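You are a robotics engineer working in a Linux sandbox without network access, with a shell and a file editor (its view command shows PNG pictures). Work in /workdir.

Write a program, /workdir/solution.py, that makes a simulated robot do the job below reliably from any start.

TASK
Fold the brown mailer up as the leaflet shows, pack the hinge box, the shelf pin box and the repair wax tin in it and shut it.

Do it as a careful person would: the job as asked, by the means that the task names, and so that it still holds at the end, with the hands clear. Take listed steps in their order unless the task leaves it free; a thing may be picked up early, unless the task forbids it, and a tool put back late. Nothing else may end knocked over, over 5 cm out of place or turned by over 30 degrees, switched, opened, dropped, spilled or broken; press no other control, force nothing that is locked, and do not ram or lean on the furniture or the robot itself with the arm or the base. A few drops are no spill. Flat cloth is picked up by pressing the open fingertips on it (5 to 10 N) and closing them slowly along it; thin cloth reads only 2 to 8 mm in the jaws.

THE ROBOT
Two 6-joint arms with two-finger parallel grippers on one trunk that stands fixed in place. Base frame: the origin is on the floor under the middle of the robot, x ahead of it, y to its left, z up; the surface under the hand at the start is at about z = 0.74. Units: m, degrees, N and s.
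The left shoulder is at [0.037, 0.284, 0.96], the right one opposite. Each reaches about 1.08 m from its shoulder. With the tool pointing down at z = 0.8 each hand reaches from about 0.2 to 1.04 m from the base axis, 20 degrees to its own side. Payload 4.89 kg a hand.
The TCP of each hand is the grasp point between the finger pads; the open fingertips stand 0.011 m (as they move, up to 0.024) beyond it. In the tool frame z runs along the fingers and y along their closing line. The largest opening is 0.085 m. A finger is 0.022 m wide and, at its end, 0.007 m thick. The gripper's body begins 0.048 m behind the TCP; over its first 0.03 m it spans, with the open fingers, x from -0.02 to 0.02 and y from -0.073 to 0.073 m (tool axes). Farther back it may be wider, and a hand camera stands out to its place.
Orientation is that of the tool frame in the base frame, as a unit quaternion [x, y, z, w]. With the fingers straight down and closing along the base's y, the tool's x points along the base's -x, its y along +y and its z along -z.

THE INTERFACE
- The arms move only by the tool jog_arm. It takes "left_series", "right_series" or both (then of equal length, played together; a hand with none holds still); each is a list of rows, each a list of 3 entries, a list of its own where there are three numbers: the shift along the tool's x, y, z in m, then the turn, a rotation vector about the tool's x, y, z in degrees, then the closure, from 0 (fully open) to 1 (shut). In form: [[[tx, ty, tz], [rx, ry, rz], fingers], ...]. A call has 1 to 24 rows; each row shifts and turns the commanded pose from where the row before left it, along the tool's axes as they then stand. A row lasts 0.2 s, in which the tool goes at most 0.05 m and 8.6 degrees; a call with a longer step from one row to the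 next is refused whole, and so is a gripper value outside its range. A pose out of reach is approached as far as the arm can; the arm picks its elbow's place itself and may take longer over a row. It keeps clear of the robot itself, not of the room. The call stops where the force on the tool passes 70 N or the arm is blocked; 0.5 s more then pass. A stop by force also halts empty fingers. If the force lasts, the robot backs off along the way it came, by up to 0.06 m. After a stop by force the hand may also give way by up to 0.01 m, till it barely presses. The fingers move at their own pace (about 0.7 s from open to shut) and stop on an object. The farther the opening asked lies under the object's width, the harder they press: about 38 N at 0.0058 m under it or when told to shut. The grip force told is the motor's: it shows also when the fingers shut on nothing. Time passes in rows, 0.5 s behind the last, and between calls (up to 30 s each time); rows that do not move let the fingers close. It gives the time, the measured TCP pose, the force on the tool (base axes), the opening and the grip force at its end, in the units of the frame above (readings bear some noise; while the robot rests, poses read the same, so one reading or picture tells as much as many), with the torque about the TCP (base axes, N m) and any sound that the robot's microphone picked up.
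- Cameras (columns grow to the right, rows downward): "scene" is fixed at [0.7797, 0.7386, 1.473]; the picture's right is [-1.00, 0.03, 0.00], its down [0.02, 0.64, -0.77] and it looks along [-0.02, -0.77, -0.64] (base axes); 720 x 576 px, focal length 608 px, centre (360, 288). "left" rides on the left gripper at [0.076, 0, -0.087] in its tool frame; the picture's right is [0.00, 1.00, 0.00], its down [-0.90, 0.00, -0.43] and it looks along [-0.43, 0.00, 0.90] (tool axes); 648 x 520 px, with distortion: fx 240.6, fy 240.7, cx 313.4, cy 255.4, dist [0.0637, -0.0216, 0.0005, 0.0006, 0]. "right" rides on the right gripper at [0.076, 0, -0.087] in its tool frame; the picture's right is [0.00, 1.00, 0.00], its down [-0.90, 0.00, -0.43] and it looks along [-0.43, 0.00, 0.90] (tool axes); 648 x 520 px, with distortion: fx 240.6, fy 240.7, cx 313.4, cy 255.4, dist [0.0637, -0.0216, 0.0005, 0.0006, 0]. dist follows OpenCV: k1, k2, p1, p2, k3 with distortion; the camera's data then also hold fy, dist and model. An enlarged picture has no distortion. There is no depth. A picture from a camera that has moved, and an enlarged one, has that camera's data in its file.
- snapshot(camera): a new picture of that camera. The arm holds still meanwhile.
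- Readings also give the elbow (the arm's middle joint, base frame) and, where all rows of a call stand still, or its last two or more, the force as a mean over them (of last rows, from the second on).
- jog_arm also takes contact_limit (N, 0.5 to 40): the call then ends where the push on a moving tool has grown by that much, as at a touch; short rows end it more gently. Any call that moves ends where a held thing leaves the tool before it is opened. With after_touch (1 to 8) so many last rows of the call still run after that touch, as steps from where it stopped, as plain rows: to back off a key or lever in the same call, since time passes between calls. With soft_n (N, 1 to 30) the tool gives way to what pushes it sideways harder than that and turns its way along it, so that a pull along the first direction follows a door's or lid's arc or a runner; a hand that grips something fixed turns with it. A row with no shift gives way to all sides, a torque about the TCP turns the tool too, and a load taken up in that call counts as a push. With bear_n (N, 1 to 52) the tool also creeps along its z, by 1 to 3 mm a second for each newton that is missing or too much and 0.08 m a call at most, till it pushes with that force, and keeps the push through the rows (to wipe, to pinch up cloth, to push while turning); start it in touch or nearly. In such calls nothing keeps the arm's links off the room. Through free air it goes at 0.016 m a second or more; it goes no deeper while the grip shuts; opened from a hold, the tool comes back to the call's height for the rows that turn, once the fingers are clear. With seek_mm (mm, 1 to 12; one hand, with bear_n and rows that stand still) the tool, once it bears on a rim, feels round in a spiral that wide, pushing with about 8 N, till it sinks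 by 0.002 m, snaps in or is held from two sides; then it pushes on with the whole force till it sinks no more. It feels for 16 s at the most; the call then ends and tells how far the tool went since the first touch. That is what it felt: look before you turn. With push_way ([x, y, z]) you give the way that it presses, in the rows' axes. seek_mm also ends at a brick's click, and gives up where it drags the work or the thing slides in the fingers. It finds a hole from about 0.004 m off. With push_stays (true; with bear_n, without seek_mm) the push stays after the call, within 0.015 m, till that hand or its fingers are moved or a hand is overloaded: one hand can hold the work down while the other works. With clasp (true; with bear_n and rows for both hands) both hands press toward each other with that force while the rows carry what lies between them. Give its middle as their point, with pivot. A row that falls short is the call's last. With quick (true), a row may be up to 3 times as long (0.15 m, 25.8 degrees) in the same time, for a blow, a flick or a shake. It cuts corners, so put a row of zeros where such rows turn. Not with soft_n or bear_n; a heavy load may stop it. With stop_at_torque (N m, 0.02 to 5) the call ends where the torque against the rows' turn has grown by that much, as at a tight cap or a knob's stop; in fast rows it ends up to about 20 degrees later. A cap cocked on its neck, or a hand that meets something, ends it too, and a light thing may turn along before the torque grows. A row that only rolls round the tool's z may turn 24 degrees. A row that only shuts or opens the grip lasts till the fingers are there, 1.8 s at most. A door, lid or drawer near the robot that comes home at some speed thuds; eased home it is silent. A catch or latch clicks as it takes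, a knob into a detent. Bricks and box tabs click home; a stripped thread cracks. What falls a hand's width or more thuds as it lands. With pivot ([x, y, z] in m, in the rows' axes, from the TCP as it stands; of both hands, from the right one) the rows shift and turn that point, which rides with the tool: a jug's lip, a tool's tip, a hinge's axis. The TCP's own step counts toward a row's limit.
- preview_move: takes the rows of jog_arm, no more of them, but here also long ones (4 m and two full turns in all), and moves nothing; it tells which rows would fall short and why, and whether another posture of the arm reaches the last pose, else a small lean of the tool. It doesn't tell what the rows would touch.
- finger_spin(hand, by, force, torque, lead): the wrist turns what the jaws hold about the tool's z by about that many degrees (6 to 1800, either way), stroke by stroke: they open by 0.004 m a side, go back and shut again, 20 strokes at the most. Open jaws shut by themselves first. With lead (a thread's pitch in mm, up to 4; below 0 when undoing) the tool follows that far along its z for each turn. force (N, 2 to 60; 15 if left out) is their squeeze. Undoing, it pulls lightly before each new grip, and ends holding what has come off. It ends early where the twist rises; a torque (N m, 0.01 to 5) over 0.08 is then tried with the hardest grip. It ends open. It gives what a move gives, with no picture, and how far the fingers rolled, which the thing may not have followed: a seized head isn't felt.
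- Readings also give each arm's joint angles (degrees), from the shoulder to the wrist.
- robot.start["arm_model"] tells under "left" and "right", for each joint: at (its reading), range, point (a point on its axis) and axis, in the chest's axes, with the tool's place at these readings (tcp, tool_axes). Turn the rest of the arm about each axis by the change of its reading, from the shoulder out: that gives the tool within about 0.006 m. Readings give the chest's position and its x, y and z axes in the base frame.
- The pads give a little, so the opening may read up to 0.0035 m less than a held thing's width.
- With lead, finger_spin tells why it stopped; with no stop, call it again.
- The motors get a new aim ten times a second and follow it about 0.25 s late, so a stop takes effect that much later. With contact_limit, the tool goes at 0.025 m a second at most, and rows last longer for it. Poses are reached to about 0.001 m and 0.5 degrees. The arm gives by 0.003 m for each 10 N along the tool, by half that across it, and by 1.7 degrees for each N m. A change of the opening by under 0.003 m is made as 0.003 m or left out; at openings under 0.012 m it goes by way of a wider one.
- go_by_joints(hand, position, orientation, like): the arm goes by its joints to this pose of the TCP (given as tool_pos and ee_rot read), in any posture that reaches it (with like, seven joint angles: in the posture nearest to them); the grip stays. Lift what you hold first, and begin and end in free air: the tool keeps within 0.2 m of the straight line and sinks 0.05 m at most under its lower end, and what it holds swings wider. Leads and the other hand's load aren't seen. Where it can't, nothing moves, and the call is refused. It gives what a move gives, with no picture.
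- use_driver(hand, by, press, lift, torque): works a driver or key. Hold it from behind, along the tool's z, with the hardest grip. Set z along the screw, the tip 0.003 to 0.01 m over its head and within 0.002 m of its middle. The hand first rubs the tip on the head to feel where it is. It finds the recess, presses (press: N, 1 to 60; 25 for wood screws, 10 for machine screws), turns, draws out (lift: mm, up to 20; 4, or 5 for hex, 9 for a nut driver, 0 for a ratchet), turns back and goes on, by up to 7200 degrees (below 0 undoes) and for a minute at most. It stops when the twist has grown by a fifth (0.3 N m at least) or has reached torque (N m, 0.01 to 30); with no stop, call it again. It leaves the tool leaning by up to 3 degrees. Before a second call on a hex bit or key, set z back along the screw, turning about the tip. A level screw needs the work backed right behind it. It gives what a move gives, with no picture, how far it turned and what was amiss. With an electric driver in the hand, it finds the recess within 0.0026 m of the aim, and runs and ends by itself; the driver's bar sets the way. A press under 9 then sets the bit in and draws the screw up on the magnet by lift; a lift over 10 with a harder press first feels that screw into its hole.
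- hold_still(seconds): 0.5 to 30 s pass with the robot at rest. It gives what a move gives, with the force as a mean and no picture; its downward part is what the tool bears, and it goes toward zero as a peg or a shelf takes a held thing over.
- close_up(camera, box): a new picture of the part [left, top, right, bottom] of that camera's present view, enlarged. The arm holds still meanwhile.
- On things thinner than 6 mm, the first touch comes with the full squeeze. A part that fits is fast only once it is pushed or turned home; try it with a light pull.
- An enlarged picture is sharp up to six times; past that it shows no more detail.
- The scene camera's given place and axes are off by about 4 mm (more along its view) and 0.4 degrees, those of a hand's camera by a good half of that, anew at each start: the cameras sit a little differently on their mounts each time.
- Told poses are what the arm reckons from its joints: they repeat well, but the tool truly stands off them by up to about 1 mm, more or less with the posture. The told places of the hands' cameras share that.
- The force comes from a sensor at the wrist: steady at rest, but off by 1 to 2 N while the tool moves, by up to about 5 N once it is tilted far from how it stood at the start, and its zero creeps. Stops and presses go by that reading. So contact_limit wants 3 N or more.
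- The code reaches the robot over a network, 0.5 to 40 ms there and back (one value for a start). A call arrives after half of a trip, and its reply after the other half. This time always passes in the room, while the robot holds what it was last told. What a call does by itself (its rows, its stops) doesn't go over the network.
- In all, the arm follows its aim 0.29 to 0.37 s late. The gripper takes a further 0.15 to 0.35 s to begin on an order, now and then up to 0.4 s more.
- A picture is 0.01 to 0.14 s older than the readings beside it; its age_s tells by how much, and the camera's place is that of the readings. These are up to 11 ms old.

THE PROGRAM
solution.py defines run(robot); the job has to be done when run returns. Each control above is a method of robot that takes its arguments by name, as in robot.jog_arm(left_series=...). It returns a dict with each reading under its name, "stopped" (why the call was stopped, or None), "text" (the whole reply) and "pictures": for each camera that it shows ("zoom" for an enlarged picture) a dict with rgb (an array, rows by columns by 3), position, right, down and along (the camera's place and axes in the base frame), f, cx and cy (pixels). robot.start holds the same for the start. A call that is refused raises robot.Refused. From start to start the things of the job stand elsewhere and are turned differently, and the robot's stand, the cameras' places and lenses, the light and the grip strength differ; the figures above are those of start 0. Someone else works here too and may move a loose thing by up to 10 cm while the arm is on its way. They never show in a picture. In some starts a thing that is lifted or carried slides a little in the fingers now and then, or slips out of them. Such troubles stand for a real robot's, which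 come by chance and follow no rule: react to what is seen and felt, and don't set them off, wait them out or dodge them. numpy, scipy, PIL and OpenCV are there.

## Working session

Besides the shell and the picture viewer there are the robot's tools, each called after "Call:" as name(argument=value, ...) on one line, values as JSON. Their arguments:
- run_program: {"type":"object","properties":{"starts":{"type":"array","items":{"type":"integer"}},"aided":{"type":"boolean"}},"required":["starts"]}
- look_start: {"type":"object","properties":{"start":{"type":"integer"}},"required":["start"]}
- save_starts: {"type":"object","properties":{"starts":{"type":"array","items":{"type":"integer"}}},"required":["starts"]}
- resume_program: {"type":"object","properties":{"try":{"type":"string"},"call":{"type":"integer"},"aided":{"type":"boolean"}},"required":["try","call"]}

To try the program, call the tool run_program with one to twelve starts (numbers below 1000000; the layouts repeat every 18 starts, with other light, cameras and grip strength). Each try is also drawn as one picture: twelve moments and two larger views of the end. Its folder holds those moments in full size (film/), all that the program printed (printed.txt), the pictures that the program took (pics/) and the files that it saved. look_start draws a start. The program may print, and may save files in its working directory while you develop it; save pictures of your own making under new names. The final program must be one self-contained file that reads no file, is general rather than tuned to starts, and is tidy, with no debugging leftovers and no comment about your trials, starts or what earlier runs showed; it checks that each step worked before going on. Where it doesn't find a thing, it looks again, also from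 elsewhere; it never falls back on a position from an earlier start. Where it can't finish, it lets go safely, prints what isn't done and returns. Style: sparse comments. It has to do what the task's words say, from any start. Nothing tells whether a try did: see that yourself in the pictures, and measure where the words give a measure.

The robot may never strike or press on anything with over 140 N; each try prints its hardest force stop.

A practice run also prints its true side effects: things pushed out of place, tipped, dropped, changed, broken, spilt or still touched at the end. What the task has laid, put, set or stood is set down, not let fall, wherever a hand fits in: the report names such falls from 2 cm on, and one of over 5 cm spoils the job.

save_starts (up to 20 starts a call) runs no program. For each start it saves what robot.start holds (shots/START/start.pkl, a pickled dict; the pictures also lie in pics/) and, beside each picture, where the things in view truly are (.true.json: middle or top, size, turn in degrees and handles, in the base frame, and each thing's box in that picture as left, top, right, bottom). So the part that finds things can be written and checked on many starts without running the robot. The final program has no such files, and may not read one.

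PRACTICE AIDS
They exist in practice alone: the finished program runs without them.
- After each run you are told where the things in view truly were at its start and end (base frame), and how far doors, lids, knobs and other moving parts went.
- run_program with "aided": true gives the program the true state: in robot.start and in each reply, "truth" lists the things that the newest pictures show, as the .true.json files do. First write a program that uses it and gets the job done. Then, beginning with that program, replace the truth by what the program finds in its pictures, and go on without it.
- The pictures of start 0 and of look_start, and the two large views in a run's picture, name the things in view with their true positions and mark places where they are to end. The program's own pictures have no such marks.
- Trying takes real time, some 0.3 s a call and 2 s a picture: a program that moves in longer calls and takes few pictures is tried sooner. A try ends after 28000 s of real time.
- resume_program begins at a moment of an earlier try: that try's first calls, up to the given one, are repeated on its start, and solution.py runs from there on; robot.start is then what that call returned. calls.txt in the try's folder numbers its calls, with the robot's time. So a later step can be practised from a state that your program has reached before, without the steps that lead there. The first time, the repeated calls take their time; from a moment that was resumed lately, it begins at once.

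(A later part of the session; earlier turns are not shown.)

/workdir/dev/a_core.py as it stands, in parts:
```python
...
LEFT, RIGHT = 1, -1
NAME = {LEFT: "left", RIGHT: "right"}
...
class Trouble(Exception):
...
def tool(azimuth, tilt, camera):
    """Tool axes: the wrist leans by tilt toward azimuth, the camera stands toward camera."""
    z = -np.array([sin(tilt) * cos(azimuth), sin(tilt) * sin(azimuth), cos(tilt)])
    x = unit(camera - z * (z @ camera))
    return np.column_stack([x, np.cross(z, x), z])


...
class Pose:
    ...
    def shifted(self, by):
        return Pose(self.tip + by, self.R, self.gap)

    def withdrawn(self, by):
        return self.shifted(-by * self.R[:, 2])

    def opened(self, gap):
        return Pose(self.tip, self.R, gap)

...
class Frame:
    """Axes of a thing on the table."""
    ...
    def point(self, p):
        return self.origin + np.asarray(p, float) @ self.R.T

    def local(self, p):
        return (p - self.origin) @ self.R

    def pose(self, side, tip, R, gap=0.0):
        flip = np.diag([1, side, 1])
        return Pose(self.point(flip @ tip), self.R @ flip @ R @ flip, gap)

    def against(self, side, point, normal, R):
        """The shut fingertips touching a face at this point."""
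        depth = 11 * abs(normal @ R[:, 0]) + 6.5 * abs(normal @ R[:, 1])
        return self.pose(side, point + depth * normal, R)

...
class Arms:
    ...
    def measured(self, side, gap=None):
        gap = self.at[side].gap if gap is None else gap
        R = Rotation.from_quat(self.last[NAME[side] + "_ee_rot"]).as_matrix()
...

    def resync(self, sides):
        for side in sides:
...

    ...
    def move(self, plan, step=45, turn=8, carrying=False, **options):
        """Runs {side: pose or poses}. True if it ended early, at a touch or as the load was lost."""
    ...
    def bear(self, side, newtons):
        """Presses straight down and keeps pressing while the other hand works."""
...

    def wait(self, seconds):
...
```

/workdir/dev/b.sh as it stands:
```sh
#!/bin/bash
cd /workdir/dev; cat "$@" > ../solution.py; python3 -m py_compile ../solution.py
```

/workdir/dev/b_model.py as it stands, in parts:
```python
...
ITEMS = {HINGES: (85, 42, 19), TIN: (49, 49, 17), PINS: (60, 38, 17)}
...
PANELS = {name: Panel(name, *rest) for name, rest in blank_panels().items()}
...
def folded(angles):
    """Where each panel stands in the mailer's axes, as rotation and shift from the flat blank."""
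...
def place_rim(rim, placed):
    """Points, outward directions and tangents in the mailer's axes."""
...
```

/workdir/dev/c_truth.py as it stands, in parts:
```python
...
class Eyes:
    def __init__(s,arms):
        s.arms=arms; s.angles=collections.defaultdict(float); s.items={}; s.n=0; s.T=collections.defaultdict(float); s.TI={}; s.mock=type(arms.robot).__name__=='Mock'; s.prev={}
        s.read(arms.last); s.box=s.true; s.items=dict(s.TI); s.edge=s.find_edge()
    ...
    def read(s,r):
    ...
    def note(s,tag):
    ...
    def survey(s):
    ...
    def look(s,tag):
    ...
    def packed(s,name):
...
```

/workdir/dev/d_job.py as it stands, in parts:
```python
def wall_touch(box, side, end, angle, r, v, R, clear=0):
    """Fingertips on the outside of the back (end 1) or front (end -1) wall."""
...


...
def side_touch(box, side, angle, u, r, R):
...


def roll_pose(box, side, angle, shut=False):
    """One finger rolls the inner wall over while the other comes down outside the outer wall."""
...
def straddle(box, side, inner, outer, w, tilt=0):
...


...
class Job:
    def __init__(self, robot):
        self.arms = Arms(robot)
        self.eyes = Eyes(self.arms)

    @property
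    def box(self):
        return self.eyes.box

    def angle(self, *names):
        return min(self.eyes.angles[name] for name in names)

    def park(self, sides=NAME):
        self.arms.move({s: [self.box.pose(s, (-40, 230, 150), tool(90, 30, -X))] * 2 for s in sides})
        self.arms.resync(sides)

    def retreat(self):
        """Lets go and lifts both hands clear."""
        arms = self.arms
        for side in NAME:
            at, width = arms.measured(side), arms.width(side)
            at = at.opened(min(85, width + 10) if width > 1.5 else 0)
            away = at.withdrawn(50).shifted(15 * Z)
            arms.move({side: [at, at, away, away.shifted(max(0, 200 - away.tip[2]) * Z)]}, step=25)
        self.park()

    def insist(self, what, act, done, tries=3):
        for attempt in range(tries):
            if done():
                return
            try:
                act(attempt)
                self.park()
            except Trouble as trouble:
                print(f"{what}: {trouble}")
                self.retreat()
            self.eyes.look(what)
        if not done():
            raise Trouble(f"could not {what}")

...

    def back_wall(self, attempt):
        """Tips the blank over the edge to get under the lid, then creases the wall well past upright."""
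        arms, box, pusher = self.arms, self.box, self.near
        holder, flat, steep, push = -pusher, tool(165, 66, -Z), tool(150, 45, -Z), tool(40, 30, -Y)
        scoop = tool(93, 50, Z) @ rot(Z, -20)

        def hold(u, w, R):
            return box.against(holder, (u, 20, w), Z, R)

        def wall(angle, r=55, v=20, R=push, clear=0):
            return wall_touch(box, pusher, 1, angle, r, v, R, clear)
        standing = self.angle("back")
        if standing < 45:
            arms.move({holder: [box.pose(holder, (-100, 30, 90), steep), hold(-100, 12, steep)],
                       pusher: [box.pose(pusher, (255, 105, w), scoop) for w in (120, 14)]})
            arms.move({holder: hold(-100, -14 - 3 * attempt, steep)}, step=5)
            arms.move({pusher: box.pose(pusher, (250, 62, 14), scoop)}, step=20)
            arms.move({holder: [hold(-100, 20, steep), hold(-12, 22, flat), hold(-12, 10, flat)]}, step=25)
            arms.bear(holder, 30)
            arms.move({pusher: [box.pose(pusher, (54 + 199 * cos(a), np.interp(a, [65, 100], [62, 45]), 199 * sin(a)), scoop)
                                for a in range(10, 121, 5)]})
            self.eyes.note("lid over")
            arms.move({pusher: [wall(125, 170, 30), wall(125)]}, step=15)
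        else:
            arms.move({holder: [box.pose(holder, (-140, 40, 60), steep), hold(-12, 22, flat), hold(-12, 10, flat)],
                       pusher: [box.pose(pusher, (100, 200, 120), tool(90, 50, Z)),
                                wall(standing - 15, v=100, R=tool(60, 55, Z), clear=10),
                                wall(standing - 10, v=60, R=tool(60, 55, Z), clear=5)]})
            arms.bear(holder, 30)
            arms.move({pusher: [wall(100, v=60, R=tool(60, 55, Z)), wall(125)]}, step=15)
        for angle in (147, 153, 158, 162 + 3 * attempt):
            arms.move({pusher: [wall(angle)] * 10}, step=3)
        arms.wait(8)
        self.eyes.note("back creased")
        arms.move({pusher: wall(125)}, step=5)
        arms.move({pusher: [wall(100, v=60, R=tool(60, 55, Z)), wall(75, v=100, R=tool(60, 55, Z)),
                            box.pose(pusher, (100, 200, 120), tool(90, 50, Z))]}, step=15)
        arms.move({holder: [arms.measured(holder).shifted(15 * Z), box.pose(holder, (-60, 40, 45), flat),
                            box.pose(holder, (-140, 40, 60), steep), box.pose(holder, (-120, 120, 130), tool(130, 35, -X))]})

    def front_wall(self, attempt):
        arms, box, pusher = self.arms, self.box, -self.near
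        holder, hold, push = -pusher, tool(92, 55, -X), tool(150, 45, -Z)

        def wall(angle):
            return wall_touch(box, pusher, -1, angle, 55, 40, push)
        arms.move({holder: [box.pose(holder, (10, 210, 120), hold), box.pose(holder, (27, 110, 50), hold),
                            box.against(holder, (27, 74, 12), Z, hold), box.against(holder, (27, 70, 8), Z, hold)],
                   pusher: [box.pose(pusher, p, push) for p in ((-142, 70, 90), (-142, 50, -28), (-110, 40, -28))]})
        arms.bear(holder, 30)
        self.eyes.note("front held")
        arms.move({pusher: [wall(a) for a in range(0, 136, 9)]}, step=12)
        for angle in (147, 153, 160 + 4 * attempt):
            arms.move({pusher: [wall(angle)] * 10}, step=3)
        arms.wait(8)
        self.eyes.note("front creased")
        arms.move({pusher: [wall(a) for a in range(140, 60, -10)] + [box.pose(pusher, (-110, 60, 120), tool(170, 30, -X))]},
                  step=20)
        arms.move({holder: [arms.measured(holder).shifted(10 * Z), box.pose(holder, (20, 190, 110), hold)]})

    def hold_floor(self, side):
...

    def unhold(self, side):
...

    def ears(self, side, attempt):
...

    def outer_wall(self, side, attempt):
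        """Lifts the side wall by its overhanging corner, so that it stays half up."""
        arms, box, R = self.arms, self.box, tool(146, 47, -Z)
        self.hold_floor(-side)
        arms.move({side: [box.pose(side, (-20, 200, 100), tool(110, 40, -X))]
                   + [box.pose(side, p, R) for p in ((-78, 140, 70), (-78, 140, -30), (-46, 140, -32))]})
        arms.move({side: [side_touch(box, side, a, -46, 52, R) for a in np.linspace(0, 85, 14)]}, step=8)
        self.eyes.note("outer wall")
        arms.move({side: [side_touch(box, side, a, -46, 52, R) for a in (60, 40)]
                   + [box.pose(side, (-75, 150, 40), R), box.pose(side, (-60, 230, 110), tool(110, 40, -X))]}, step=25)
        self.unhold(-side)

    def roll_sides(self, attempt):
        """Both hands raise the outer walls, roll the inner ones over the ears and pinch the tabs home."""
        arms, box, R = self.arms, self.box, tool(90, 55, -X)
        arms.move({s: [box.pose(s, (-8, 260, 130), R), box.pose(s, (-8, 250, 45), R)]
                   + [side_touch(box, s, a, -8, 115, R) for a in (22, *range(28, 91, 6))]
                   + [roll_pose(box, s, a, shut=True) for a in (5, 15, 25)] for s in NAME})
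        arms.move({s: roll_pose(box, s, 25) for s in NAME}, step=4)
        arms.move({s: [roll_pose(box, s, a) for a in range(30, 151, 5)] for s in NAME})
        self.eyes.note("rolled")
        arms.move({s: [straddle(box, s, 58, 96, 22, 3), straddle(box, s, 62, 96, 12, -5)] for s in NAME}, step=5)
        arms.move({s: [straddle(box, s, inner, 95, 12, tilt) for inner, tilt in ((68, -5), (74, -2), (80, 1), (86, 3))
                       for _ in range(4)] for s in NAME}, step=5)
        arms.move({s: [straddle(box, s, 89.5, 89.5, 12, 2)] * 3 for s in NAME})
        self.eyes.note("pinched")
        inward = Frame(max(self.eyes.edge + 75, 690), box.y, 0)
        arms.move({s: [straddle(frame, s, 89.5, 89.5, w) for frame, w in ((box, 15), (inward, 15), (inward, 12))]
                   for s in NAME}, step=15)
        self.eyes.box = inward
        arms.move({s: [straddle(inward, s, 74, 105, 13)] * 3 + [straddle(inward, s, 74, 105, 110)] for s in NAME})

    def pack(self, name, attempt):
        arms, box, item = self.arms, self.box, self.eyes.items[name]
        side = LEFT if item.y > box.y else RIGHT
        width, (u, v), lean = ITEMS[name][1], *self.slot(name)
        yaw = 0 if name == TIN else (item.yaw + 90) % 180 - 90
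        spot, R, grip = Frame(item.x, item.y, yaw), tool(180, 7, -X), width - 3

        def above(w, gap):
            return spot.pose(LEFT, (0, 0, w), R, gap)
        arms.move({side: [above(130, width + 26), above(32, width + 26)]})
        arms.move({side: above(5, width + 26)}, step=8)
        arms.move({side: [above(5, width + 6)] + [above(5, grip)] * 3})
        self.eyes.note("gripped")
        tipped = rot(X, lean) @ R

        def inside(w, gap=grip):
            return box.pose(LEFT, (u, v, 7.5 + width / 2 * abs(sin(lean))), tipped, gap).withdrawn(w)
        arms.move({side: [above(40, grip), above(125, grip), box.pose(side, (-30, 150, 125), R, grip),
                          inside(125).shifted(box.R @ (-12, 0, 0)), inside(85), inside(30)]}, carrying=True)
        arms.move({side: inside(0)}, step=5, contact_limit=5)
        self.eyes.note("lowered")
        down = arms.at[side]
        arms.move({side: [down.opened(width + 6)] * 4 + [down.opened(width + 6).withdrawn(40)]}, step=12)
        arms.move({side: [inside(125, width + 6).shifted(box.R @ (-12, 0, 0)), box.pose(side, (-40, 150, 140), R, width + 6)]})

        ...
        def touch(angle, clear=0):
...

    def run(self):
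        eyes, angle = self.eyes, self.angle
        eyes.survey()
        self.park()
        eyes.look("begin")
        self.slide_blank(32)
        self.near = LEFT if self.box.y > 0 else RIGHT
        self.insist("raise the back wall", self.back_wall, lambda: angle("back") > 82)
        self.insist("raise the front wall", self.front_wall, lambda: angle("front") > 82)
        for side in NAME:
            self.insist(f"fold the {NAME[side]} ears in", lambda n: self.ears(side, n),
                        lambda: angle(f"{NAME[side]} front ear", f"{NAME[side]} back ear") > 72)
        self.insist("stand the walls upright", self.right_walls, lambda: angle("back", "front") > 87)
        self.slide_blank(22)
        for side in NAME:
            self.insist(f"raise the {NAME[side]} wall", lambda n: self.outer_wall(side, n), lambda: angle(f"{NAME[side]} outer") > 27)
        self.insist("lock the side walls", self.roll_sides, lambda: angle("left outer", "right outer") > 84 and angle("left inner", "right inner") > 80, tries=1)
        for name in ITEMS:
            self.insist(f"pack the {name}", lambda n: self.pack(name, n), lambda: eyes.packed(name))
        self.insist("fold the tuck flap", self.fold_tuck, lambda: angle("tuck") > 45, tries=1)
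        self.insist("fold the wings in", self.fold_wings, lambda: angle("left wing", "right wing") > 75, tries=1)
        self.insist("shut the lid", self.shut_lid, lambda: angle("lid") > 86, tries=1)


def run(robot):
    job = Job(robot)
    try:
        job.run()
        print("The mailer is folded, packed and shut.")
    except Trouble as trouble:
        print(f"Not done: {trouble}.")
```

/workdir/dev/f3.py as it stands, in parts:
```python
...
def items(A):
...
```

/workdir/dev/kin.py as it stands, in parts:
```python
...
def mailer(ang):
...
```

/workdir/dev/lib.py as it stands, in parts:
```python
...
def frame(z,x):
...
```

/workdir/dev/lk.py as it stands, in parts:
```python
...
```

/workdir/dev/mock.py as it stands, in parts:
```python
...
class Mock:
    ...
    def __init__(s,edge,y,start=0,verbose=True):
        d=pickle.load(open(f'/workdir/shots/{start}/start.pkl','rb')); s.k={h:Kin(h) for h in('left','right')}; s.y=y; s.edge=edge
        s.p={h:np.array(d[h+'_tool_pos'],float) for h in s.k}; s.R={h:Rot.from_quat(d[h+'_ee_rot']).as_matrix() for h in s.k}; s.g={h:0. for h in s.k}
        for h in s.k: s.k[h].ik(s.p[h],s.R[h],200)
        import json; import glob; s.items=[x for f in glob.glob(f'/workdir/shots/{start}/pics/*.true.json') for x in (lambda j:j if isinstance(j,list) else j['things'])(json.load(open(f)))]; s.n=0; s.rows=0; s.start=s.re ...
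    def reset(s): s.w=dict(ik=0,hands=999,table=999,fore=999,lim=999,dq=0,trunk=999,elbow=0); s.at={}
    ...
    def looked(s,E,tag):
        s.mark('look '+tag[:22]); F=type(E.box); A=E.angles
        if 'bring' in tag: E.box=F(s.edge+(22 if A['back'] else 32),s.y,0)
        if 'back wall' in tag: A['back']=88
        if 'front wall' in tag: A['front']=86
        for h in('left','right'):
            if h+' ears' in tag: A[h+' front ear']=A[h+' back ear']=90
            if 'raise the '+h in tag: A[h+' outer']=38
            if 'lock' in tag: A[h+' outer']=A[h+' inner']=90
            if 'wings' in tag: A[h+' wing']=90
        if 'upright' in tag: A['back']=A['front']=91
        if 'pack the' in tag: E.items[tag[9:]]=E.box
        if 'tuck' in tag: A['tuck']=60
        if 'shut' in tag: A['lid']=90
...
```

View /workdir/start0/pics/000_scene.png

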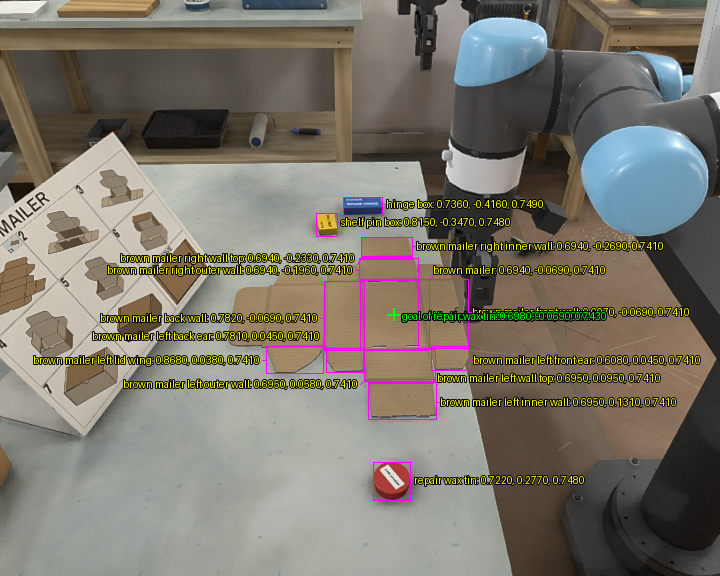

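```bash
cd /workdir/dev; cp d_job.py old2/d_job_v1.py; python3 - <<'EOF'
s=open('d_job.py').read()
def sub(a,b,new):
    global s
    i=s.index(a); j=s.index(b,i); s=s[:i]+new+s[j:]
sub('    def angle(self, *names):','    def retreat','''    @property
    def near(self):
        return LEFT if self.box.y > 0 else RIGHT

    def angle(self, *names):
        return min(self.eyes.angles[name] for name in names)

    def park(self):
        """Takes both hands to where their cameras overlook the mailer."""
        spot = Frame(min(self.box.x, 720), self.box.y, 0)
        self.arms.move({s: [spot.pose(s, (-40, 230, 190), tool(90, 30, -X - Y))] * 3 for s in NAME})
        self.arms.resync(NAME)

''')
sub('    def insist(','    def back_wall','''    def insist(self, what, act, done, overhang=None, tries=3):
        for attempt in range(tries):
            if done():
                return
            if overhang:
                self.bring_to_edge(overhang)
            try:
                act(attempt)
                self.park()
            except Trouble as trouble:
                print(f"Trying to {what}: {trouble}.")
                self.retreat()
            self.eyes.look(what)
        if not done():
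            raise Trouble(f"could not {what}")

    def bring_to_edge(self, overhang):
        """Squares the blank to the table's edge, its front overhanging so that a finger gets under."""
        def placed():
            return abs(self.box.x - self.eyes.edge - overhang) < 4 and abs(self.box.yaw) < 2.1 and -80 < self.box.y < 150
        self.insist("bring the blank to the table's edge", lambda _: self.drag(self.plan_drag(overhang)), placed, tries=6)

    def plan_drag(self, overhang):
        """The path that keeps the blank, and the spots where fingers come down, clearest of the loose things."""
        box, placed = self.box, folded(self.eyes.angles)
        outline = place_rim({name: (p.points[::2], p.normals[::2]) for name, p in PANELS.items()}, placed)[0]
        outline = outline[outline[:, 2] < 25]
        spots = [(u, s * v, 0) for s in NAME for u, v in ((260, 120), (112, 155))]

        def crowding(frame, points):
            gaps = [np.max(np.abs(item.local(frame.point(points))[:, :2]) - np.array(ITEMS[name][:2]) / 2, axis=1).min()
                    for name, item in self.eyes.items.items()]
            return np.sum(np.clip(25 - np.array(gaps), 0, None) ** 2)
        options = []
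        for y, late, turn in itertools.product({*range(-70, 141, 10), np.clip(box.y, -70, 140)}, (1, 0.5, 2), (1, 0.5, 2)):
            way = [Frame(box.x + (self.eyes.edge + overhang - box.x) * k, box.y + (y - box.y) * k ** late,
                         box.yaw * (1 - k ** turn)) for k in np.linspace(0, 1, 13)]
            cost = sum(crowding(frame, outline) for frame in way[1::2]) + crowding(way[-1], np.vstack([outline, spots]))
            options.append((cost + 2 * abs(y - box.y) + 3 * max(abs(y - 20) - 50, 0) + 20 * (late != 1) + 20 * (turn != 1), way))
        return min(options, key=lambda option: option[0])[1]

    def drag(self, way):
        arms = self.arms
        grip = (25, 190) if max(way[0].point((25, s * 190, 0))[0] for s in NAME) < 930 else (15, 140)

        def press(frame, side, w):
            at = frame.pose(side, (*grip, w), np.eye(3))
            return Frame(*at.tip[:2], 0).against(side, w * Z, Z, tool(120, 18, -X))
        arms.move({s: [press(way[0], s, w) for w in (120, 14, 6)] for s in NAME})
        arms.move({s: press(way[0], s, -2) for s in NAME}, step=3)
        plan = {s: [press(frame, s, -2) for frame in way] for s in NAME}
        for poses in plan.values():
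            lag = poses[-1].tip - poses[-4].tip
            poses.append(poses[-1].shifted(lag * min(1, 4 / max(np.linalg.norm(lag), 1e-6))))
        arms.move(plan, step=12)
        arms.move({s: [arms.at[s].shifted(w * Z) for w in (8, 100)] for s in NAME})

    def crease(self, side, touch, angle):
        """Bends a wall far past upright, making up for the arm's give, so that it springs back to upright."""
        arms, goal = self.arms, touch(angle)
        arms.move({side: [touch(a) for a in (142, 147, 152, angle) for _ in range(6)]}, step=3)
        arms.move({side: [goal.shifted(goal.tip - arms.measured(side).tip)] * 5}, step=2)
        arms.wait(8)
        self.eyes.note("creased")

''')
s=s.replace('''pusher: [box.pose(pusher, (255, 105, w), scoop) for w in (120, 14)]})''','''pusher: [box.pose(pusher, p, scoop) for p in ((255, 125, 70), (255, 105, 14))]})''')
s=s.replace('''        for angle in (147, 153, 158, 162 + 3 * attempt):
            arms.move({pusher: [wall(angle)] * 10}, step=3)
        arms.wait(8)
        self.eyes.note("back creased")
''','''        self.crease(pusher, wall, 160 + 3 * attempt)
''')
sub('        def wall(angle):\n            return wall_touch(box, pusher, -1','        arms.move({pusher: [wall(a) for a in range(140','''        def wall(angle, clear=0):
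            return wall_touch(box, pusher, -1, angle, 55, -35, push, clear)
        begin = max(self.angle("front") - 10, 0)
        outside = wall(begin, 18).shifted(-34 * X)
        arms.move({holder: [box.pose(holder, (10, 210, 120), hold), box.pose(holder, (27, 110, 50), hold),
                            box.against(holder, (27, 74, 12), Z, hold), box.against(holder, (27, 70, 8), Z, hold)],
                   pusher: [box.pose(pusher, (-142, 30, 100), push), outside]})
        arms.bear(holder, 30)
        self.eyes.note("front held")
        arms.move({pusher: [wall(begin, 18)] + [wall(a) for a in np.linspace(begin, 135, 16)]}, step=12)
        self.crease(pusher, wall, 163 + 3 * attempt)
''')
sub('    def roll_sides','        arms.move({s: [roll_pose(box, s, a) for a in range(30','''    def roll_sides(self, attempt):
        """Both hands raise the outer walls, roll the inner ones over the ears and pinch the tabs home."""
        arms, box, R = self.arms, self.box, tool(90, 55, -X)

        def raising(s):
            if self.angle(f"{NAME[s]} inner") < 25:
                return ([box.pose(s, (-8, 260, 130), R), box.pose(s, (-8, 250, 45), R)]
                        + [side_touch(box, s, a, -8, 115, R) for a in (22, *range(28, 91, 6))]
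                        + [roll_pose(box, s, a, shut=True) for a in (5, 15, 25)])
            way = [side_touch(box, s, a, -8, 45, R) for a in np.linspace(self.angle(f"{NAME[s]} outer") - 15, 90, 15)]
            way = [pose.opened(75).shifted(-37.5 * s * pose.R[:, 1]) for pose in way]
            return [way[0].withdrawn(110), way[0].withdrawn(50)] + way
        arms.move({s: raising(s) for s in NAME})
        arms.move({s: roll_pose(box, s, 25) for s in NAME}, step=4)
''')
sub('        inward = Frame(max','    def pack','''        arms.move({s: [straddle(box, s, 74, 105, 13)] * 3 + [straddle(box, s, 74, 105, 110)] for s in NAME})

    def packing_place(self):
        return Frame(max(self.eyes.edge + 75, 690), np.clip(self.box.y, -60, 120), 0)

    def carry_in(self, attempt):
        """Takes the box by its side walls and sets it wholly on the table."""
        arms, box, goal = self.arms, self.box, self.packing_place()
        arms.move({s: [straddle(box, s, 72, 107, w) for w in (110, 40)] + [straddle(box, s, 89.5, 89.5, 40)] * 3 for s in NAME}, step=25)
        arms.move({s: [straddle(frame, s, 89.5, 89.5, w) for frame, w in ((box, 43), (goal, 43), (goal, 40))]
                   for s in NAME}, step=15)
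        arms.move({s: [straddle(goal, s, 72, 107, 40)] * 3 + [straddle(goal, s, 72, 107, 110)] for s in NAME})

''')
sub('    def run(self):','def run(robot)','''    def fold_box(self):
        angle = self.angle
        self.insist("raise the back wall", self.back_wall, lambda: angle("back") > 87, overhang=32)
        self.insist("raise the front wall", self.front_wall, lambda: angle("front") > 87, overhang=32)
        for side in NAME:
            self.insist(f"fold the {NAME[side]} ears in", lambda n: self.ears(side, n),
                        lambda: angle(f"{NAME[side]} front ear", f"{NAME[side]} back ear") > 72)
        self.insist("stand the walls upright", self.right_walls, lambda: angle("back", "front") > 86)
        for side in NAME:
            self.insist(f"raise the {NAME[side]} wall", lambda n: self.outer_wall(side, n),
                        lambda: angle(f"{NAME[side]} outer") > 27, overhang=22)
        self.insist("lock the side walls", self.roll_sides,
                    lambda: angle("left outer", "right outer") > 84 and angle("left inner", "right inner") > 80)

    def fill_box(self):
        self.insist("set the box in from the edge", self.carry_in,
                    lambda: abs(self.box.x - self.packing_place().x) < 15 and abs(self.box.yaw) < 6)
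        for name in ITEMS:
            self.insist(f"pack the {name}", lambda n: self.pack(name, n), lambda: self.eyes.packed(name))

    def shut_box(self):
        angle = self.angle
        self.insist("fold the tuck flap", self.fold_tuck, lambda: angle("tuck") > 45, tries=1)
        self.insist("fold the wings in", self.fold_wings, lambda: angle("left wing", "right wing") > 75, tries=1)
        self.insist("shut the lid", self.shut_lid, lambda: angle("lid") > 86, tries=1)

    def run(self):
        self.eyes.survey()
        self.park()
        self.eyes.look("begin")
        self.fold_box()
        self.fill_box()
        self.shut_box()


''')
open('d_job.py','w').write(s)
t=open('c_truth.py').read()
t=t[t.index('import json'):]
t=t.replace("s.angles=collections.defaultdict(float); s.items","s.angles=collections.defaultdict(float); s.items")
open('c_truth.py','w').write("\n\n"+t)
m=open('mock.py').read()
m=m.replace("        if 'pack the' in tag","        if 'set the box' in tag: E.box=F(max(s.edge+75,690),E.box.y,0)\n        if 'pack the' in tag").replace("A['back']=88","A['back']=91").replace("A['front']=86","A['front']=91")
open('mock.py','w').write(m)
EOF
./b.sh a_core.py b_model.py c_truth.py d_job.py; timeout 550 python3 mock.py 635,130,4,1 2>&1 | grep -v '^\[\|^   [a-z]' | cut -c1-190
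```

```text
--- edge 635 y 130
    survey       ik 0(1l) hands 266(1gg) table 281(1l) fore 126(1r) lim 67(1lj2) dq 8(1l) trunk 540(1r) elbow 97(1l)
    survey       ik 0(2l) hands 191(2gg) table 278(2l) fore 114(2r) lim 56(2lj2) dq 7(2l) trunk 473(2l) elbow 108(2l)
    survey       ik 0(3r) hands 198(3gg) table 263(3l) fore 119(3r) lim 58(3lj2) dq 8(3r) trunk 484(3l) elbow 106(3l)
    look begin   ik 0(4r) hands 305(4gg) table 212(4l) fore 131(4r) lim 70(4lj2) dq 8(4r) trunk 516(4l) elbow 94(4l)
    look bring the blank to the ik 0(7r) hands 300(7gg) table 31(6r) fore 142(5r) lim 55(8lj2) dq 6(10l) trunk 399(6r) elbow 109(8l)
    lid over     ik 0(14r) hands 104(16gg) table 23(11l) fore 85(14r) lim 44(11lj1) dq 8(11l) trunk 181(12r) elbow 112(16l)
    creased      ik 0(18l) hands 24(20gg) table 26(17r) fore 85(17r) lim 47(17rj1) dq 8(17l) trunk 219(17r) elbow 100(17l)
    look raise the back wall ik 0(23l) hands 28(22gg) table 26(22r) fore 84(24r) lim 43(24rj2) dq 11(23l) trunk 160(24r) elbow 121(24r)
    front held   ik 0(26r) hands 156(26gg) table 14(26l) fore 104(26r) lim 48(26rj2) dq 6(26r) trunk 141(26r) elbow 116(26r)
    creased      ik 0(29r) hands 30(30gg) table 14(28l) fore 106(28r) lim 56(28rj1) dq 1(28r) trunk 162(28r) elbow 102(28r)
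    look raise the front wall ik 0(35l) hands 53(33gg) table 14(33l) fore 105(33r) lim 58(35rj2) dq 8(35l) trunk 215(33r) elbow 106(35r)
    ear          ik 0(39l) hands 54(39gg) table 22(39l) fore 122(36r) lim 41(38lj2) dq 10(38l) trunk 310(38l) elbow 123(38l)
    ear          ik 0(42l) hands 54(43gg) table 22(43l) fore 122(41r) lim 53(43lj2) dq 8(42l) trunk 372(43l) elbow 111(43l)
    look fold the left ears in ik 0(47l) hands 68(45gg) table 23(45l) fore 122(45r) lim 53(45lj2) dq 8(47l) trunk 372(45l) elbow 111(45l)
    ear          ik 0(50r) hands 53(51gg) table 22(51r) fore 119(48l) lim 43(50rj2) dq 8(50r) trunk 299(50r) elbow 121(50r)
    ear          ik 0(54r) hands 54(55gg) table 22(55r) fore 119(53l) lim 54(54rj1) dq 8(54r) trunk 384(55r) elbow 102(53r)
    look fold the right ears in ik 0(59r) hands 66(57gg) table 23(57r) fore 119(58l) lim 58(57rj1) dq 7(59r) trunk 384(57r) elbow 105(59r)
    look bring the blank to the ik 0(62r) hands 311(60gg) table 31(61r) fore 142(60r) lim 54(62lj2) dq 6(64r) trunk 402(62r) elbow 110(62l)
    outer wall   ik 0(67l) hands 83(68gg) table 29(67l) fore 122(65r) lim 21(67lj2) dq 12(67l) trunk 145(67l) elbow 143(67l)
    look raise the left wall ik 0(69l) hands 107(69gg) table 49(69r) fore 122(69r) lim 22(69lj2) dq 13(69l) trunk 185(69l) elbow 142(69l)
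    outer wall   ik 0(74r) hands 80(75gg) table 29(74r) fore 119(72l) lim 40(74rj2) dq 7(74r) trunk 182(74r) elbow 124(74r)
    look raise the right wall ik 0(77l) hands 104(76gg) table 49(76l) fore 119(77l) lim 39(76rj2) dq 7(76r) trunk 209(76r) elbow 125(76r)
    rolled       ik 0(80l) hands 57(81gg) table 38(79r) fore 134(82l) lim 55(79rj2) dq 12(79r) trunk 392(79r) elbow 109(79r)
    pinched      ik 0(84r) hands 13(83gg) table 47(83r) fore 113(84l) lim 60(84lj2) dq 3(84l) trunk 429(84l) elbow 104(84l)
    look lock the side walls ik 0(86l) hands 51(86gg) table 51(86r) fore 121(86l) lim 59(87lj2) dq 4(87r) trunk 429(86l) elbow 105(87l)
    look set the box in from th ik 0(89l) hands 51(90gg) table 78(88r) fore 121(88l) lim 59(91lj2) dq 6(91r) trunk 443(88l) elbow 105(91l)
    gripped      ik 0(94r) hands 436(92gg) table 41(93r) fore 110(94r) lim 59(92lj2) dq 7(92r) trunk 473(93r) elbow 105(92l)
    lowered      ik 0(95r) hands 179(96gg) table 34(96r) fore 110(95r) lim 54(96rj1) dq 5(95r) trunk 437(96r) elbow 105(95l)
    look pack the hinge box ik 0(98r) hands 177(97gg) table 32(97r) fore 121(98r) lim 54(97rj1) dq 5(98r) trunk 437(97r) elbow 105(97l)
    gripped      ik 0(100l) hands 455(101upper-upper) table 40(102l) fore 115(102l) lim 67(101lj1) dq 6(100l) trunk 464(101l) elbow 94(100r)
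    lowered      ik 0(103l) hands 163(104gg) table 35(104l) fore 115(103l) lim 61(103lj2) dq 6(103l) trunk 420(104l) elbow 103(103l)
    look pack the repair wax ti ik 0(106l) hands 162(105gg) table 33(105l) fore 120(106l) lim 61(106lj2) dq 5(106l) trunk 420(105l) elbow 103(106l)
    gripped      ik 0(108r) hands 424(108gg) table 41(110r) fore 102(110r) lim 47(108rj2) dq 10(108r) trunk 452(109r) elbow 96(108l)
    lowered      ik 0(112r) hands 159(111gg) table 43(112r) fore 102(111r) lim 50(111rj2) dq 7(111r) trunk 426(112r) elbow 96(111l)
    look pack the shelf pin box ik 0(114r) hands 158(114gg) table 43(113r) fore 121(114r) lim 52(113rj1) dq 8(114r) trunk 426(113r) elbow 96(113l)
    tuck         ik 0(118l) hands 72(119gg) table 142(117r) fore 160(117r) lim 33(116lj2) dq 10(118l) trunk 466(116l) elbow 98(119l)
    look fold the tuck flap ik 0(121r) hands 84(120gg) table 142(121r) fore 160(121r) lim 60(121rj1) dq 16(120l) trunk 480(121r) elbow 97(120l)
    wings half   ik 0(125r) hands 42(125gg) table 107(124r) fore 85(125r) lim 46(125lj2) dq 10(125r) trunk 336(125l) elbow 118(125l)
    wings        ik 0(129r) hands 94(130gg) table 105(130r) fore 167(128r) lim 56(128lj2) dq 15(128l) trunk 426(128l) elbow 108(128l)
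    look fold the wings in ik 0(132r) hands 107(132gg) table 106(132r) fore 157(132l) lim 60(132rj1) dq 10(132r) trunk 480(132r) elbow 96(133l)
    vee          ik 0(139l) hands 31(140gg) table 112(134r) fore 100(140l) lim 63(136lj2) dq 7(134r) trunk 461(140l) elbow 96(140l)
    entered      ik 0(141l) hands 31(141gg) table 101(141l) fore 87(141l) lim 51(141lj2) dq 4(141l) trunk 324(141l) elbow 113(141l)
    look shut the lid ik 0(142l) hands 52(144gg) table 64(142l) fore 85(145l) lim 48(142lj2) dq 7(145l) trunk 290(142l) elbow 116(142l)
    end          ik 0() hands 999() table 999() fore 999() lim 999() dq 0() trunk 999() elbow 0()
calls 145 rows 1426
The mailer is folded, packed and shut.
```

```bash
cd /workdir/dev; python3 - <<'EOF'
s=open('d_job.py').read()
s=s.replace('''        for side in NAME:
            self.insist(f"raise the {NAME[side]} wall", lambda n: self.outer_wall(side, n),
                        lambda: angle(f"{NAME[side]} outer") > 27, overhang=22)
''','''        self.insist("raise the side walls", self.outer_walls, lambda: angle("left outer", "right outer") > 27, overhang=22)
''')
i=s.index('    def outer_wall('); j=s.index('    def roll_sides')
s=s[:i]+'''    def outer_walls(self, attempt):
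        """Lifts each side wall by its overhanging corner, so that it stays half up."""
        arms, box, R, high = self.arms, self.box, tool(146, 47, -Z), tool(110, 40, -X)
        for side in (s for s in NAME if self.angle(f"{NAME[s]} outer") <= 27):
            self.hold_floor(-side)
            arms.move({side: [box.pose(side, (-20, 200, 100), high)]
                       + [box.pose(side, p, R) for p in ((-78, 140, 70), (-78, 140, -30), (-46, 140, -32))]})
            arms.move({side: [side_touch(box, side, a, -46, 52, R) for a in np.linspace(0, 85, 14)]}, step=8)
            self.eyes.note("outer wall")
            arms.move({side: [side_touch(box, side, a, -46, 52, R) for a in (60, 40)]
                       + [box.pose(side, (-75, 150, 40), R), box.pose(side, (-60, 230, 110), high)]}, step=25)
            self.unhold(-side)
            self.park()

'''+s[j:]
open('d_job.py','w').write(s)
m=open('mock.py').read()
m=m.replace("if 'raise the '+h in tag","if 'raise the side' in tag")
open('mock.py','w').write(m)
EOF
./b.sh a_core.py b_model.py c_truth.py d_job.py
```

```text
(no output)
```

Call:
run_program(starts=[4,1], aided=true)

```text
start 4: the program ran to its end; ended at 284 s after 120 calls; force stops 0; side effects: none; picture: runs/033_start4/film.png
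truly, at the start (base frame, m): brown mailer middle [0.761, 0.145, 0.741], turned -124.0 degrees; hinge box middle [0.75, -0.184, 0.749], turned 131.0 degrees; brown mailer inside top [0.765, 0.143, 0.743], turned -124.0 degrees; shelf pin box middle [0.864, -0.168, 0.748], turned -58.0 degrees; repair wax tin middle [0.785, 0.487, 0.748], turned -115.0 degrees; brown mailer front wall middle [0.689, 0.194, 0.741], turned to 0.0 degrees (shut 90.0, open 0.0); brown mailer left front ear middle [0.753, 0.287, 0.741], turned to -0.0 degrees (shut 90.0, open 0.0); brown mailer right front ear middle [0.626, 0.098, 0.741], turned to -0.0 degrees (shut 90.0, open 0.0); brown mailer right inner wall middle [0.65, -0.021, 0.741], turned to 0.0 degrees (shut 90.0, open 0.0); brown mailer right wall top middle [0.67, 0.009, 0.741], turned to 0.0 degrees (shut 90.0, open 0.0); brown mailer left outer wall middle [0.832, 0.25, 0.741], turned to -0.0 degrees (shut 90.0, open 0.0); brown mailer right outer wall middle [0.691, 0.039, 0.741], turned to -0.0 degrees (shut 90.0, open 0.0); brown mailer left wall top middle [0.853, 0.281, 0.741], turned to 0.0 degrees (shut 90.0, open 0.0); brown mailer left inner wall middle [0.873, 0.311, 0.741], turned to 0.0 degrees (shut 90.0, open 0.0); brown mailer right back ear middle [0.769, 0.002, 0.741], turned to 0.0 degrees (shut 90.0, open 0.0); brown mailer back wall middle [0.834, 0.096, 0.741], turned to -0.0 degrees (shut 90.0, open 0.0)
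truly, at the end (base frame, m): brown mailer middle [0.675, 0.1, 0.741], turned -90.0 degrees; hinge box middle [0.75, -0.184, 0.749], turned 131.0 degrees; brown mailer inside top [0.679, 0.1, 0.743], turned -90.0 degrees; shelf pin box middle [0.864, -0.168, 0.748], turned -58.0 degrees; repair wax tin middle [0.785, 0.487, 0.748], turned -115.0 degrees; brown mailer right lid wing middle [0.733, -0.007, 0.86], turned to 1.4 degrees (shut 90.0, open 0.0); brown mailer left lid wing middle [0.733, 0.206, 0.86], turned to 0.9 degrees (shut 90.0, open 0.0); brown mailer left inner wall middle [0.675, 0.3, 0.742], turned to 0.0 degrees (shut 90.0, open 0.0); brown mailer right inner wall middle [0.675, -0.1, 0.742], turned to 0.0 degrees (shut 90.0, open 0.0); brown mailer right wall top middle [0.675, -0.064, 0.742], turned to -0.0 degrees (shut 90.0, open 0.0); brown mailer left wall top middle [0.675, 0.263, 0.742], turned to 0.0 degrees (shut 90.0, open 0.0); brown mailer right front ear middle [0.646, 0.009, 0.773], turned to 88.4 degrees (shut 90.0, open 0.0); brown mailer left front ear middle [0.646, 0.189, 0.773], turned to 91.8 degrees (shut 90.0, open 0.0); brown mailer right outer wall middle [0.675, -0.027, 0.742], turned to 0.0 degrees (shut 90.0, open 0.0); brown mailer left outer wall middle [0.675, 0.227, 0.742], turned to 0.1 degrees (shut 90.0, open 0.0); brown mailer right back ear middle [0.704, 0.009, 0.773], turned to 88.4 degrees (shut 90.0, open 0.0)
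truly, parts that move: brown mailer front wall turns from 90 (shut) to 0 (open) degrees: 0 at the start, -1.5 to 159.5 on the way, 92.5 at the end; brown mailer left front ear turns from 90 (shut) to 0 (open) degrees: -0 at the start, -72.7 to 159 on the way, 91.8 at the end; brown mailer right front ear turns from 90 (shut) to 0 (open) degrees: -0 at the start, -72.7 to 155.2 on the way, 88.4 at the end; brown mailer right inner wall turns from 90 (shut) to 0 (open) degrees: 0 at the start, 0 to 0.1 on the way, 0 at the end; brown mailer right wall top turns from 90 (shut) to 0 (open) degrees: 0 at the start, 0 to 0 on the way, -0 at the end; brown mailer left outer wall turns from 90 (shut) to 0 (open) degrees: -0 at the start, -0 to 0.1 on the way, 0.1 at the end; brown mailer right outer wall turns from 90 (shut) to 0 (open) degrees: -0 at the start, -0 to -0 on the way, 0 at the end; brown mailer left wall top turns from 90 (shut) to 0 (open) degrees: 0 at the start, -0.1 to 0 on the way, 0 at the end
[3] t15 begin: M(761,145,-34.0) d(0,0,0)
[4] t30 bring the blank to the table's edge: M(677,114,-5.0) d(-52,-73,29)
[5] t41 bring the blank to the table's edge: M(668,101,0.0) d(-8,-14,5)
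   lid over: M(667,101,-1.0) d(-1,0,-1) B=118 lid=9 T=2 rF[-4 -1 32]
   creased: M(666,101,-1.0) d(-2,0,-1) B=159 Lbe=-71 lid=-24 Rbe=-71 lF[12  4 11] rF[-5 -1 30]
[6] t94 raise the back wall: M(666,101,-1.0) d(-2,0,-1) Lbe=-36 Rbe=-40
   front held: M(667,101,-1.0) d(1,0,0) B=94 lid=-10 lF[-7  0 29]
   creased: M(669,101,0.0) d(3,0,1) F=160 Lfe=-73 Rfe=-73 lF[-1  0 28] rF[-8  2 11]
[7] t133 raise the front wall: M(669,101,0.0) d(3,0,1) Lfe=-41 Rfe=-41
   ear: M(671,101,-1.0) d(2,0,-1) F=84 Lfe=159 lF[ 0  3 -1] rF[-3 -4 24]
   ear: M(671,101,-1.0) d(2,0,-1) B=86 Lbe=149 Lfe=92 rF[-3 -4 26]
[8] t168 fold the left ears in: M(671,101,-1.0) d(2,0,-1) Lbe=85
   ear: M(671,101,-1.0) d(0,0,0) F=86 Rfe=155 lF[-5  2 24]
   ear: M(671,101,-1.0) d(0,0,0) B=83 Rbe=155 Rfe=88 lF[-1  0 24]
[9] t202 fold the right ears in: M(671,101,-1.0) d(0,0,0) Rbe=88
[10] t230 stand the walls upright: M(671,101,-1.0) d(0,0,0)
[11] t257 stand the walls upright: M(672,100,-1.0) d(1,-1,0)
[12] t284 stand the walls upright: M(675,100,0.0) d(3,0,1)
Not done: could not stand the walls upright.

start 1: the program ran to its end; ended at 282 s after 120 calls; force stops 0; side effects: none; picture: runs/033_start1/film.png
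truly, at the start (base frame, m): brown mailer middle [0.765, 0.059, 0.741], turned -98.0 degrees; hinge box middle [0.708, -0.312, 0.749], turned -159.0 degrees; brown mailer inside top [0.769, 0.058, 0.743], turned -98.0 degrees; shelf pin box middle [0.829, -0.246, 0.748], turned -110.0 degrees; repair wax tin middle [0.724, 0.41, 0.748], turned -106.0 degrees; brown mailer left front ear middle [0.696, 0.183, 0.741], turned to -0.0 degrees (shut 90.0, open 0.0); brown mailer front wall middle [0.679, 0.071, 0.741], turned to 0.0 degrees (shut 90.0, open 0.0); brown mailer left outer wall middle [0.783, 0.184, 0.741], turned to -0.0 degrees (shut 90.0, open 0.0); brown mailer left wall top middle [0.788, 0.221, 0.741], turned to 0.0 degrees (shut 90.0, open 0.0); brown mailer right inner wall middle [0.737, -0.14, 0.741], turned to 0.0 degrees (shut 90.0, open 0.0); brown mailer left inner wall middle [0.793, 0.257, 0.741], turned to 0.0 degrees (shut 90.0, open 0.0); brown mailer right wall top middle [0.742, -0.104, 0.741], turned to 0.0 degrees (shut 90.0, open 0.0); brown mailer right front ear middle [0.664, -0.042, 0.741], turned to -0.0 degrees (shut 90.0, open 0.0); brown mailer right outer wall middle [0.747, -0.067, 0.741], turned to -0.0 degrees (shut 90.0, open 0.0); brown mailer left back ear middle [0.866, 0.159, 0.741], turned to 0.0 degrees (shut 90.0, open 0.0); brown mailer right back ear middle [0.834, -0.066, 0.741], turned to 0.0 degrees (shut 90.0, open 0.0)
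truly, at the end (base frame, m): brown mailer middle [0.625, 0.06, 0.741], turned -89.0 degrees; hinge box middle [0.708, -0.312, 0.749], turned -159.0 degrees; brown mailer inside top [0.629, 0.06, 0.743], turned -89.0 degrees; shelf pin box middle [0.829, -0.246, 0.748], turned -110.0 degrees; repair wax tin middle [0.724, 0.41, 0.748], turned -106.0 degrees; brown mailer left lid wing middle [0.682, 0.168, 0.86], turned to 0.8 degrees (shut 90.0, open 0.0); brown mailer right lid wing middle [0.685, -0.046, 0.86], turned to 0.5 degrees (shut 90.0, open 0.0); brown mailer right inner wall middle [0.628, -0.14, 0.742], turned to 0.0 degrees (shut 90.0, open 0.0); brown mailer left inner wall middle [0.623, 0.26, 0.742], turned to 0.0 degrees (shut 90.0, open 0.0); brown mailer right wall top middle [0.627, -0.104, 0.742], turned to -0.0 degrees (shut 90.0, open 0.0); brown mailer left wall top middle [0.624, 0.224, 0.742], turned to 0.0 degrees (shut 90.0, open 0.0); brown mailer right front ear middle [0.598, -0.031, 0.773], turned to 88.3 degrees (shut 90.0, open 0.0); brown mailer left front ear middle [0.596, 0.149, 0.773], turned to 92.3 degrees (shut 90.0, open 0.0); brown mailer right outer wall middle [0.627, -0.067, 0.742], turned to 0.0 degrees (shut 90.0, open 0.0); brown mailer left outer wall middle [0.624, 0.187, 0.742], turned to 0.1 degrees (shut 90.0, open 0.0); brown mailer left back ear middle [0.653, 0.153, 0.773], turned to 84.4 degrees (shut 90.0, open 0.0)
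truly, parts that move: brown mailer left front ear turns from 90 (shut) to 0 (open) degrees: -0 at the start, -72 to 159.8 on the way, 92.3 at the end; brown mailer front wall turns from 90 (shut) to 0 (open) degrees: 0 at the start, -1.5 to 159.3 on the way, 92.5 at the end; brown mailer left outer wall turns from 90 (shut) to 0 (open) degrees: -0 at the start, -0 to 0.1 on the way, 0.1 at the end; brown mailer left wall top turns from 90 (shut) to 0 (open) degrees: 0 at the start, -0.1 to 0 on the way, 0 at the end; brown mailer right inner wall turns from 90 (shut) to 0 (open) degrees: 0 at the start, 0 to 0.1 on the way, 0 at the end; brown mailer left inner wall turns from 90 (shut) to 0 (open) degrees: 0 at the start, 0 to 0 on the way, 0 at the end; brown mailer right wall top turns from 90 (shut) to 0 (open) degrees: 0 at the start, -0.1 to 0 on the way, -0 at the end; brown mailer right front ear turns from 90 (shut) to 0 (open) degrees: -0 at the start, -72 to 154.8 on the way, 88.3 at the end
[3] t15 begin: M(765,59,-8.0) d(0,0,0)
[4] t30 bring the blank to the table's edge: M(636,61,-2.0) d(-128,-16,6)
[5] t41 bring the blank to the table's edge: M(617,62,-1.0) d(-19,0,1)
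   lid over: M(616,62,-1.0) d(-1,-0,0) B=117 lid=9 T=2 rF[-1 -2 31]
   creased: M(616,62,-1.0) d(-1,-0,0) B=158 Lbe=-70 lid=-24 Rbe=-70 lF[11  1 12] rF[-2 -2 30]
[6] t93 raise the back wall: M(616,62,-1.0) d(-1,-0,0) Lbe=-38 Rbe=-39
   front held: M(616,62,-1.0) d(0,0,0) B=94 lid=-10 lF[-5  0 28]
   creased: M(619,62,0.0) d(3,0,1) F=159 Lfe=-72 Rfe=-72 lF[ 0  2 31] rF[-7 -1 10]
[7] t132 raise the front wall: M(619,62,0.0) d(3,0,1) Lfe=-41 Rfe=-41
   ear: M(620,62,-1.0) d(1,0,-1) F=83 Lfe=160 lF[3 2 0] rF[-2 -3 25]
   ear: M(620,62,-1.0) d(1,0,-1) B=88 Lbe=148 Lfe=92 rF[-2 -2 24]
[8] t167 fold the left ears in: M(620,62,-1.0) d(1,0,-1) Lbe=84
   ear: M(621,62,-1.0) d(1,0,0) F=87 Rfe=155 lF[-5  3 26]
   ear: M(621,62,-1.0) d(1,0,0) B=84 Rbe=154 Rfe=88 lF[-5  3 25]
[9] t200 fold the right ears in: M(621,62,-1.0) d(1,0,0) Rbe=88
[10] t226 stand the walls upright: M(621,61,-1.0) d(0,-1,0)
[11] t254 stand the walls upright: M(622,61,-1.0) d(1,0,0)
[12] t282 stand the walls upright: M(625,60,1.0) d(3,-1,2)
Not done: could not stand the walls upright.
```

```bash
ls /workdir/runs | tail -3
```

```text
032_start4
033_start1
033_start4
```

```bash
cd /workdir/dev; python3 lk.py 033_start4 3l 6l 6r 7l 9r 10l
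```

```text
(no output)
```

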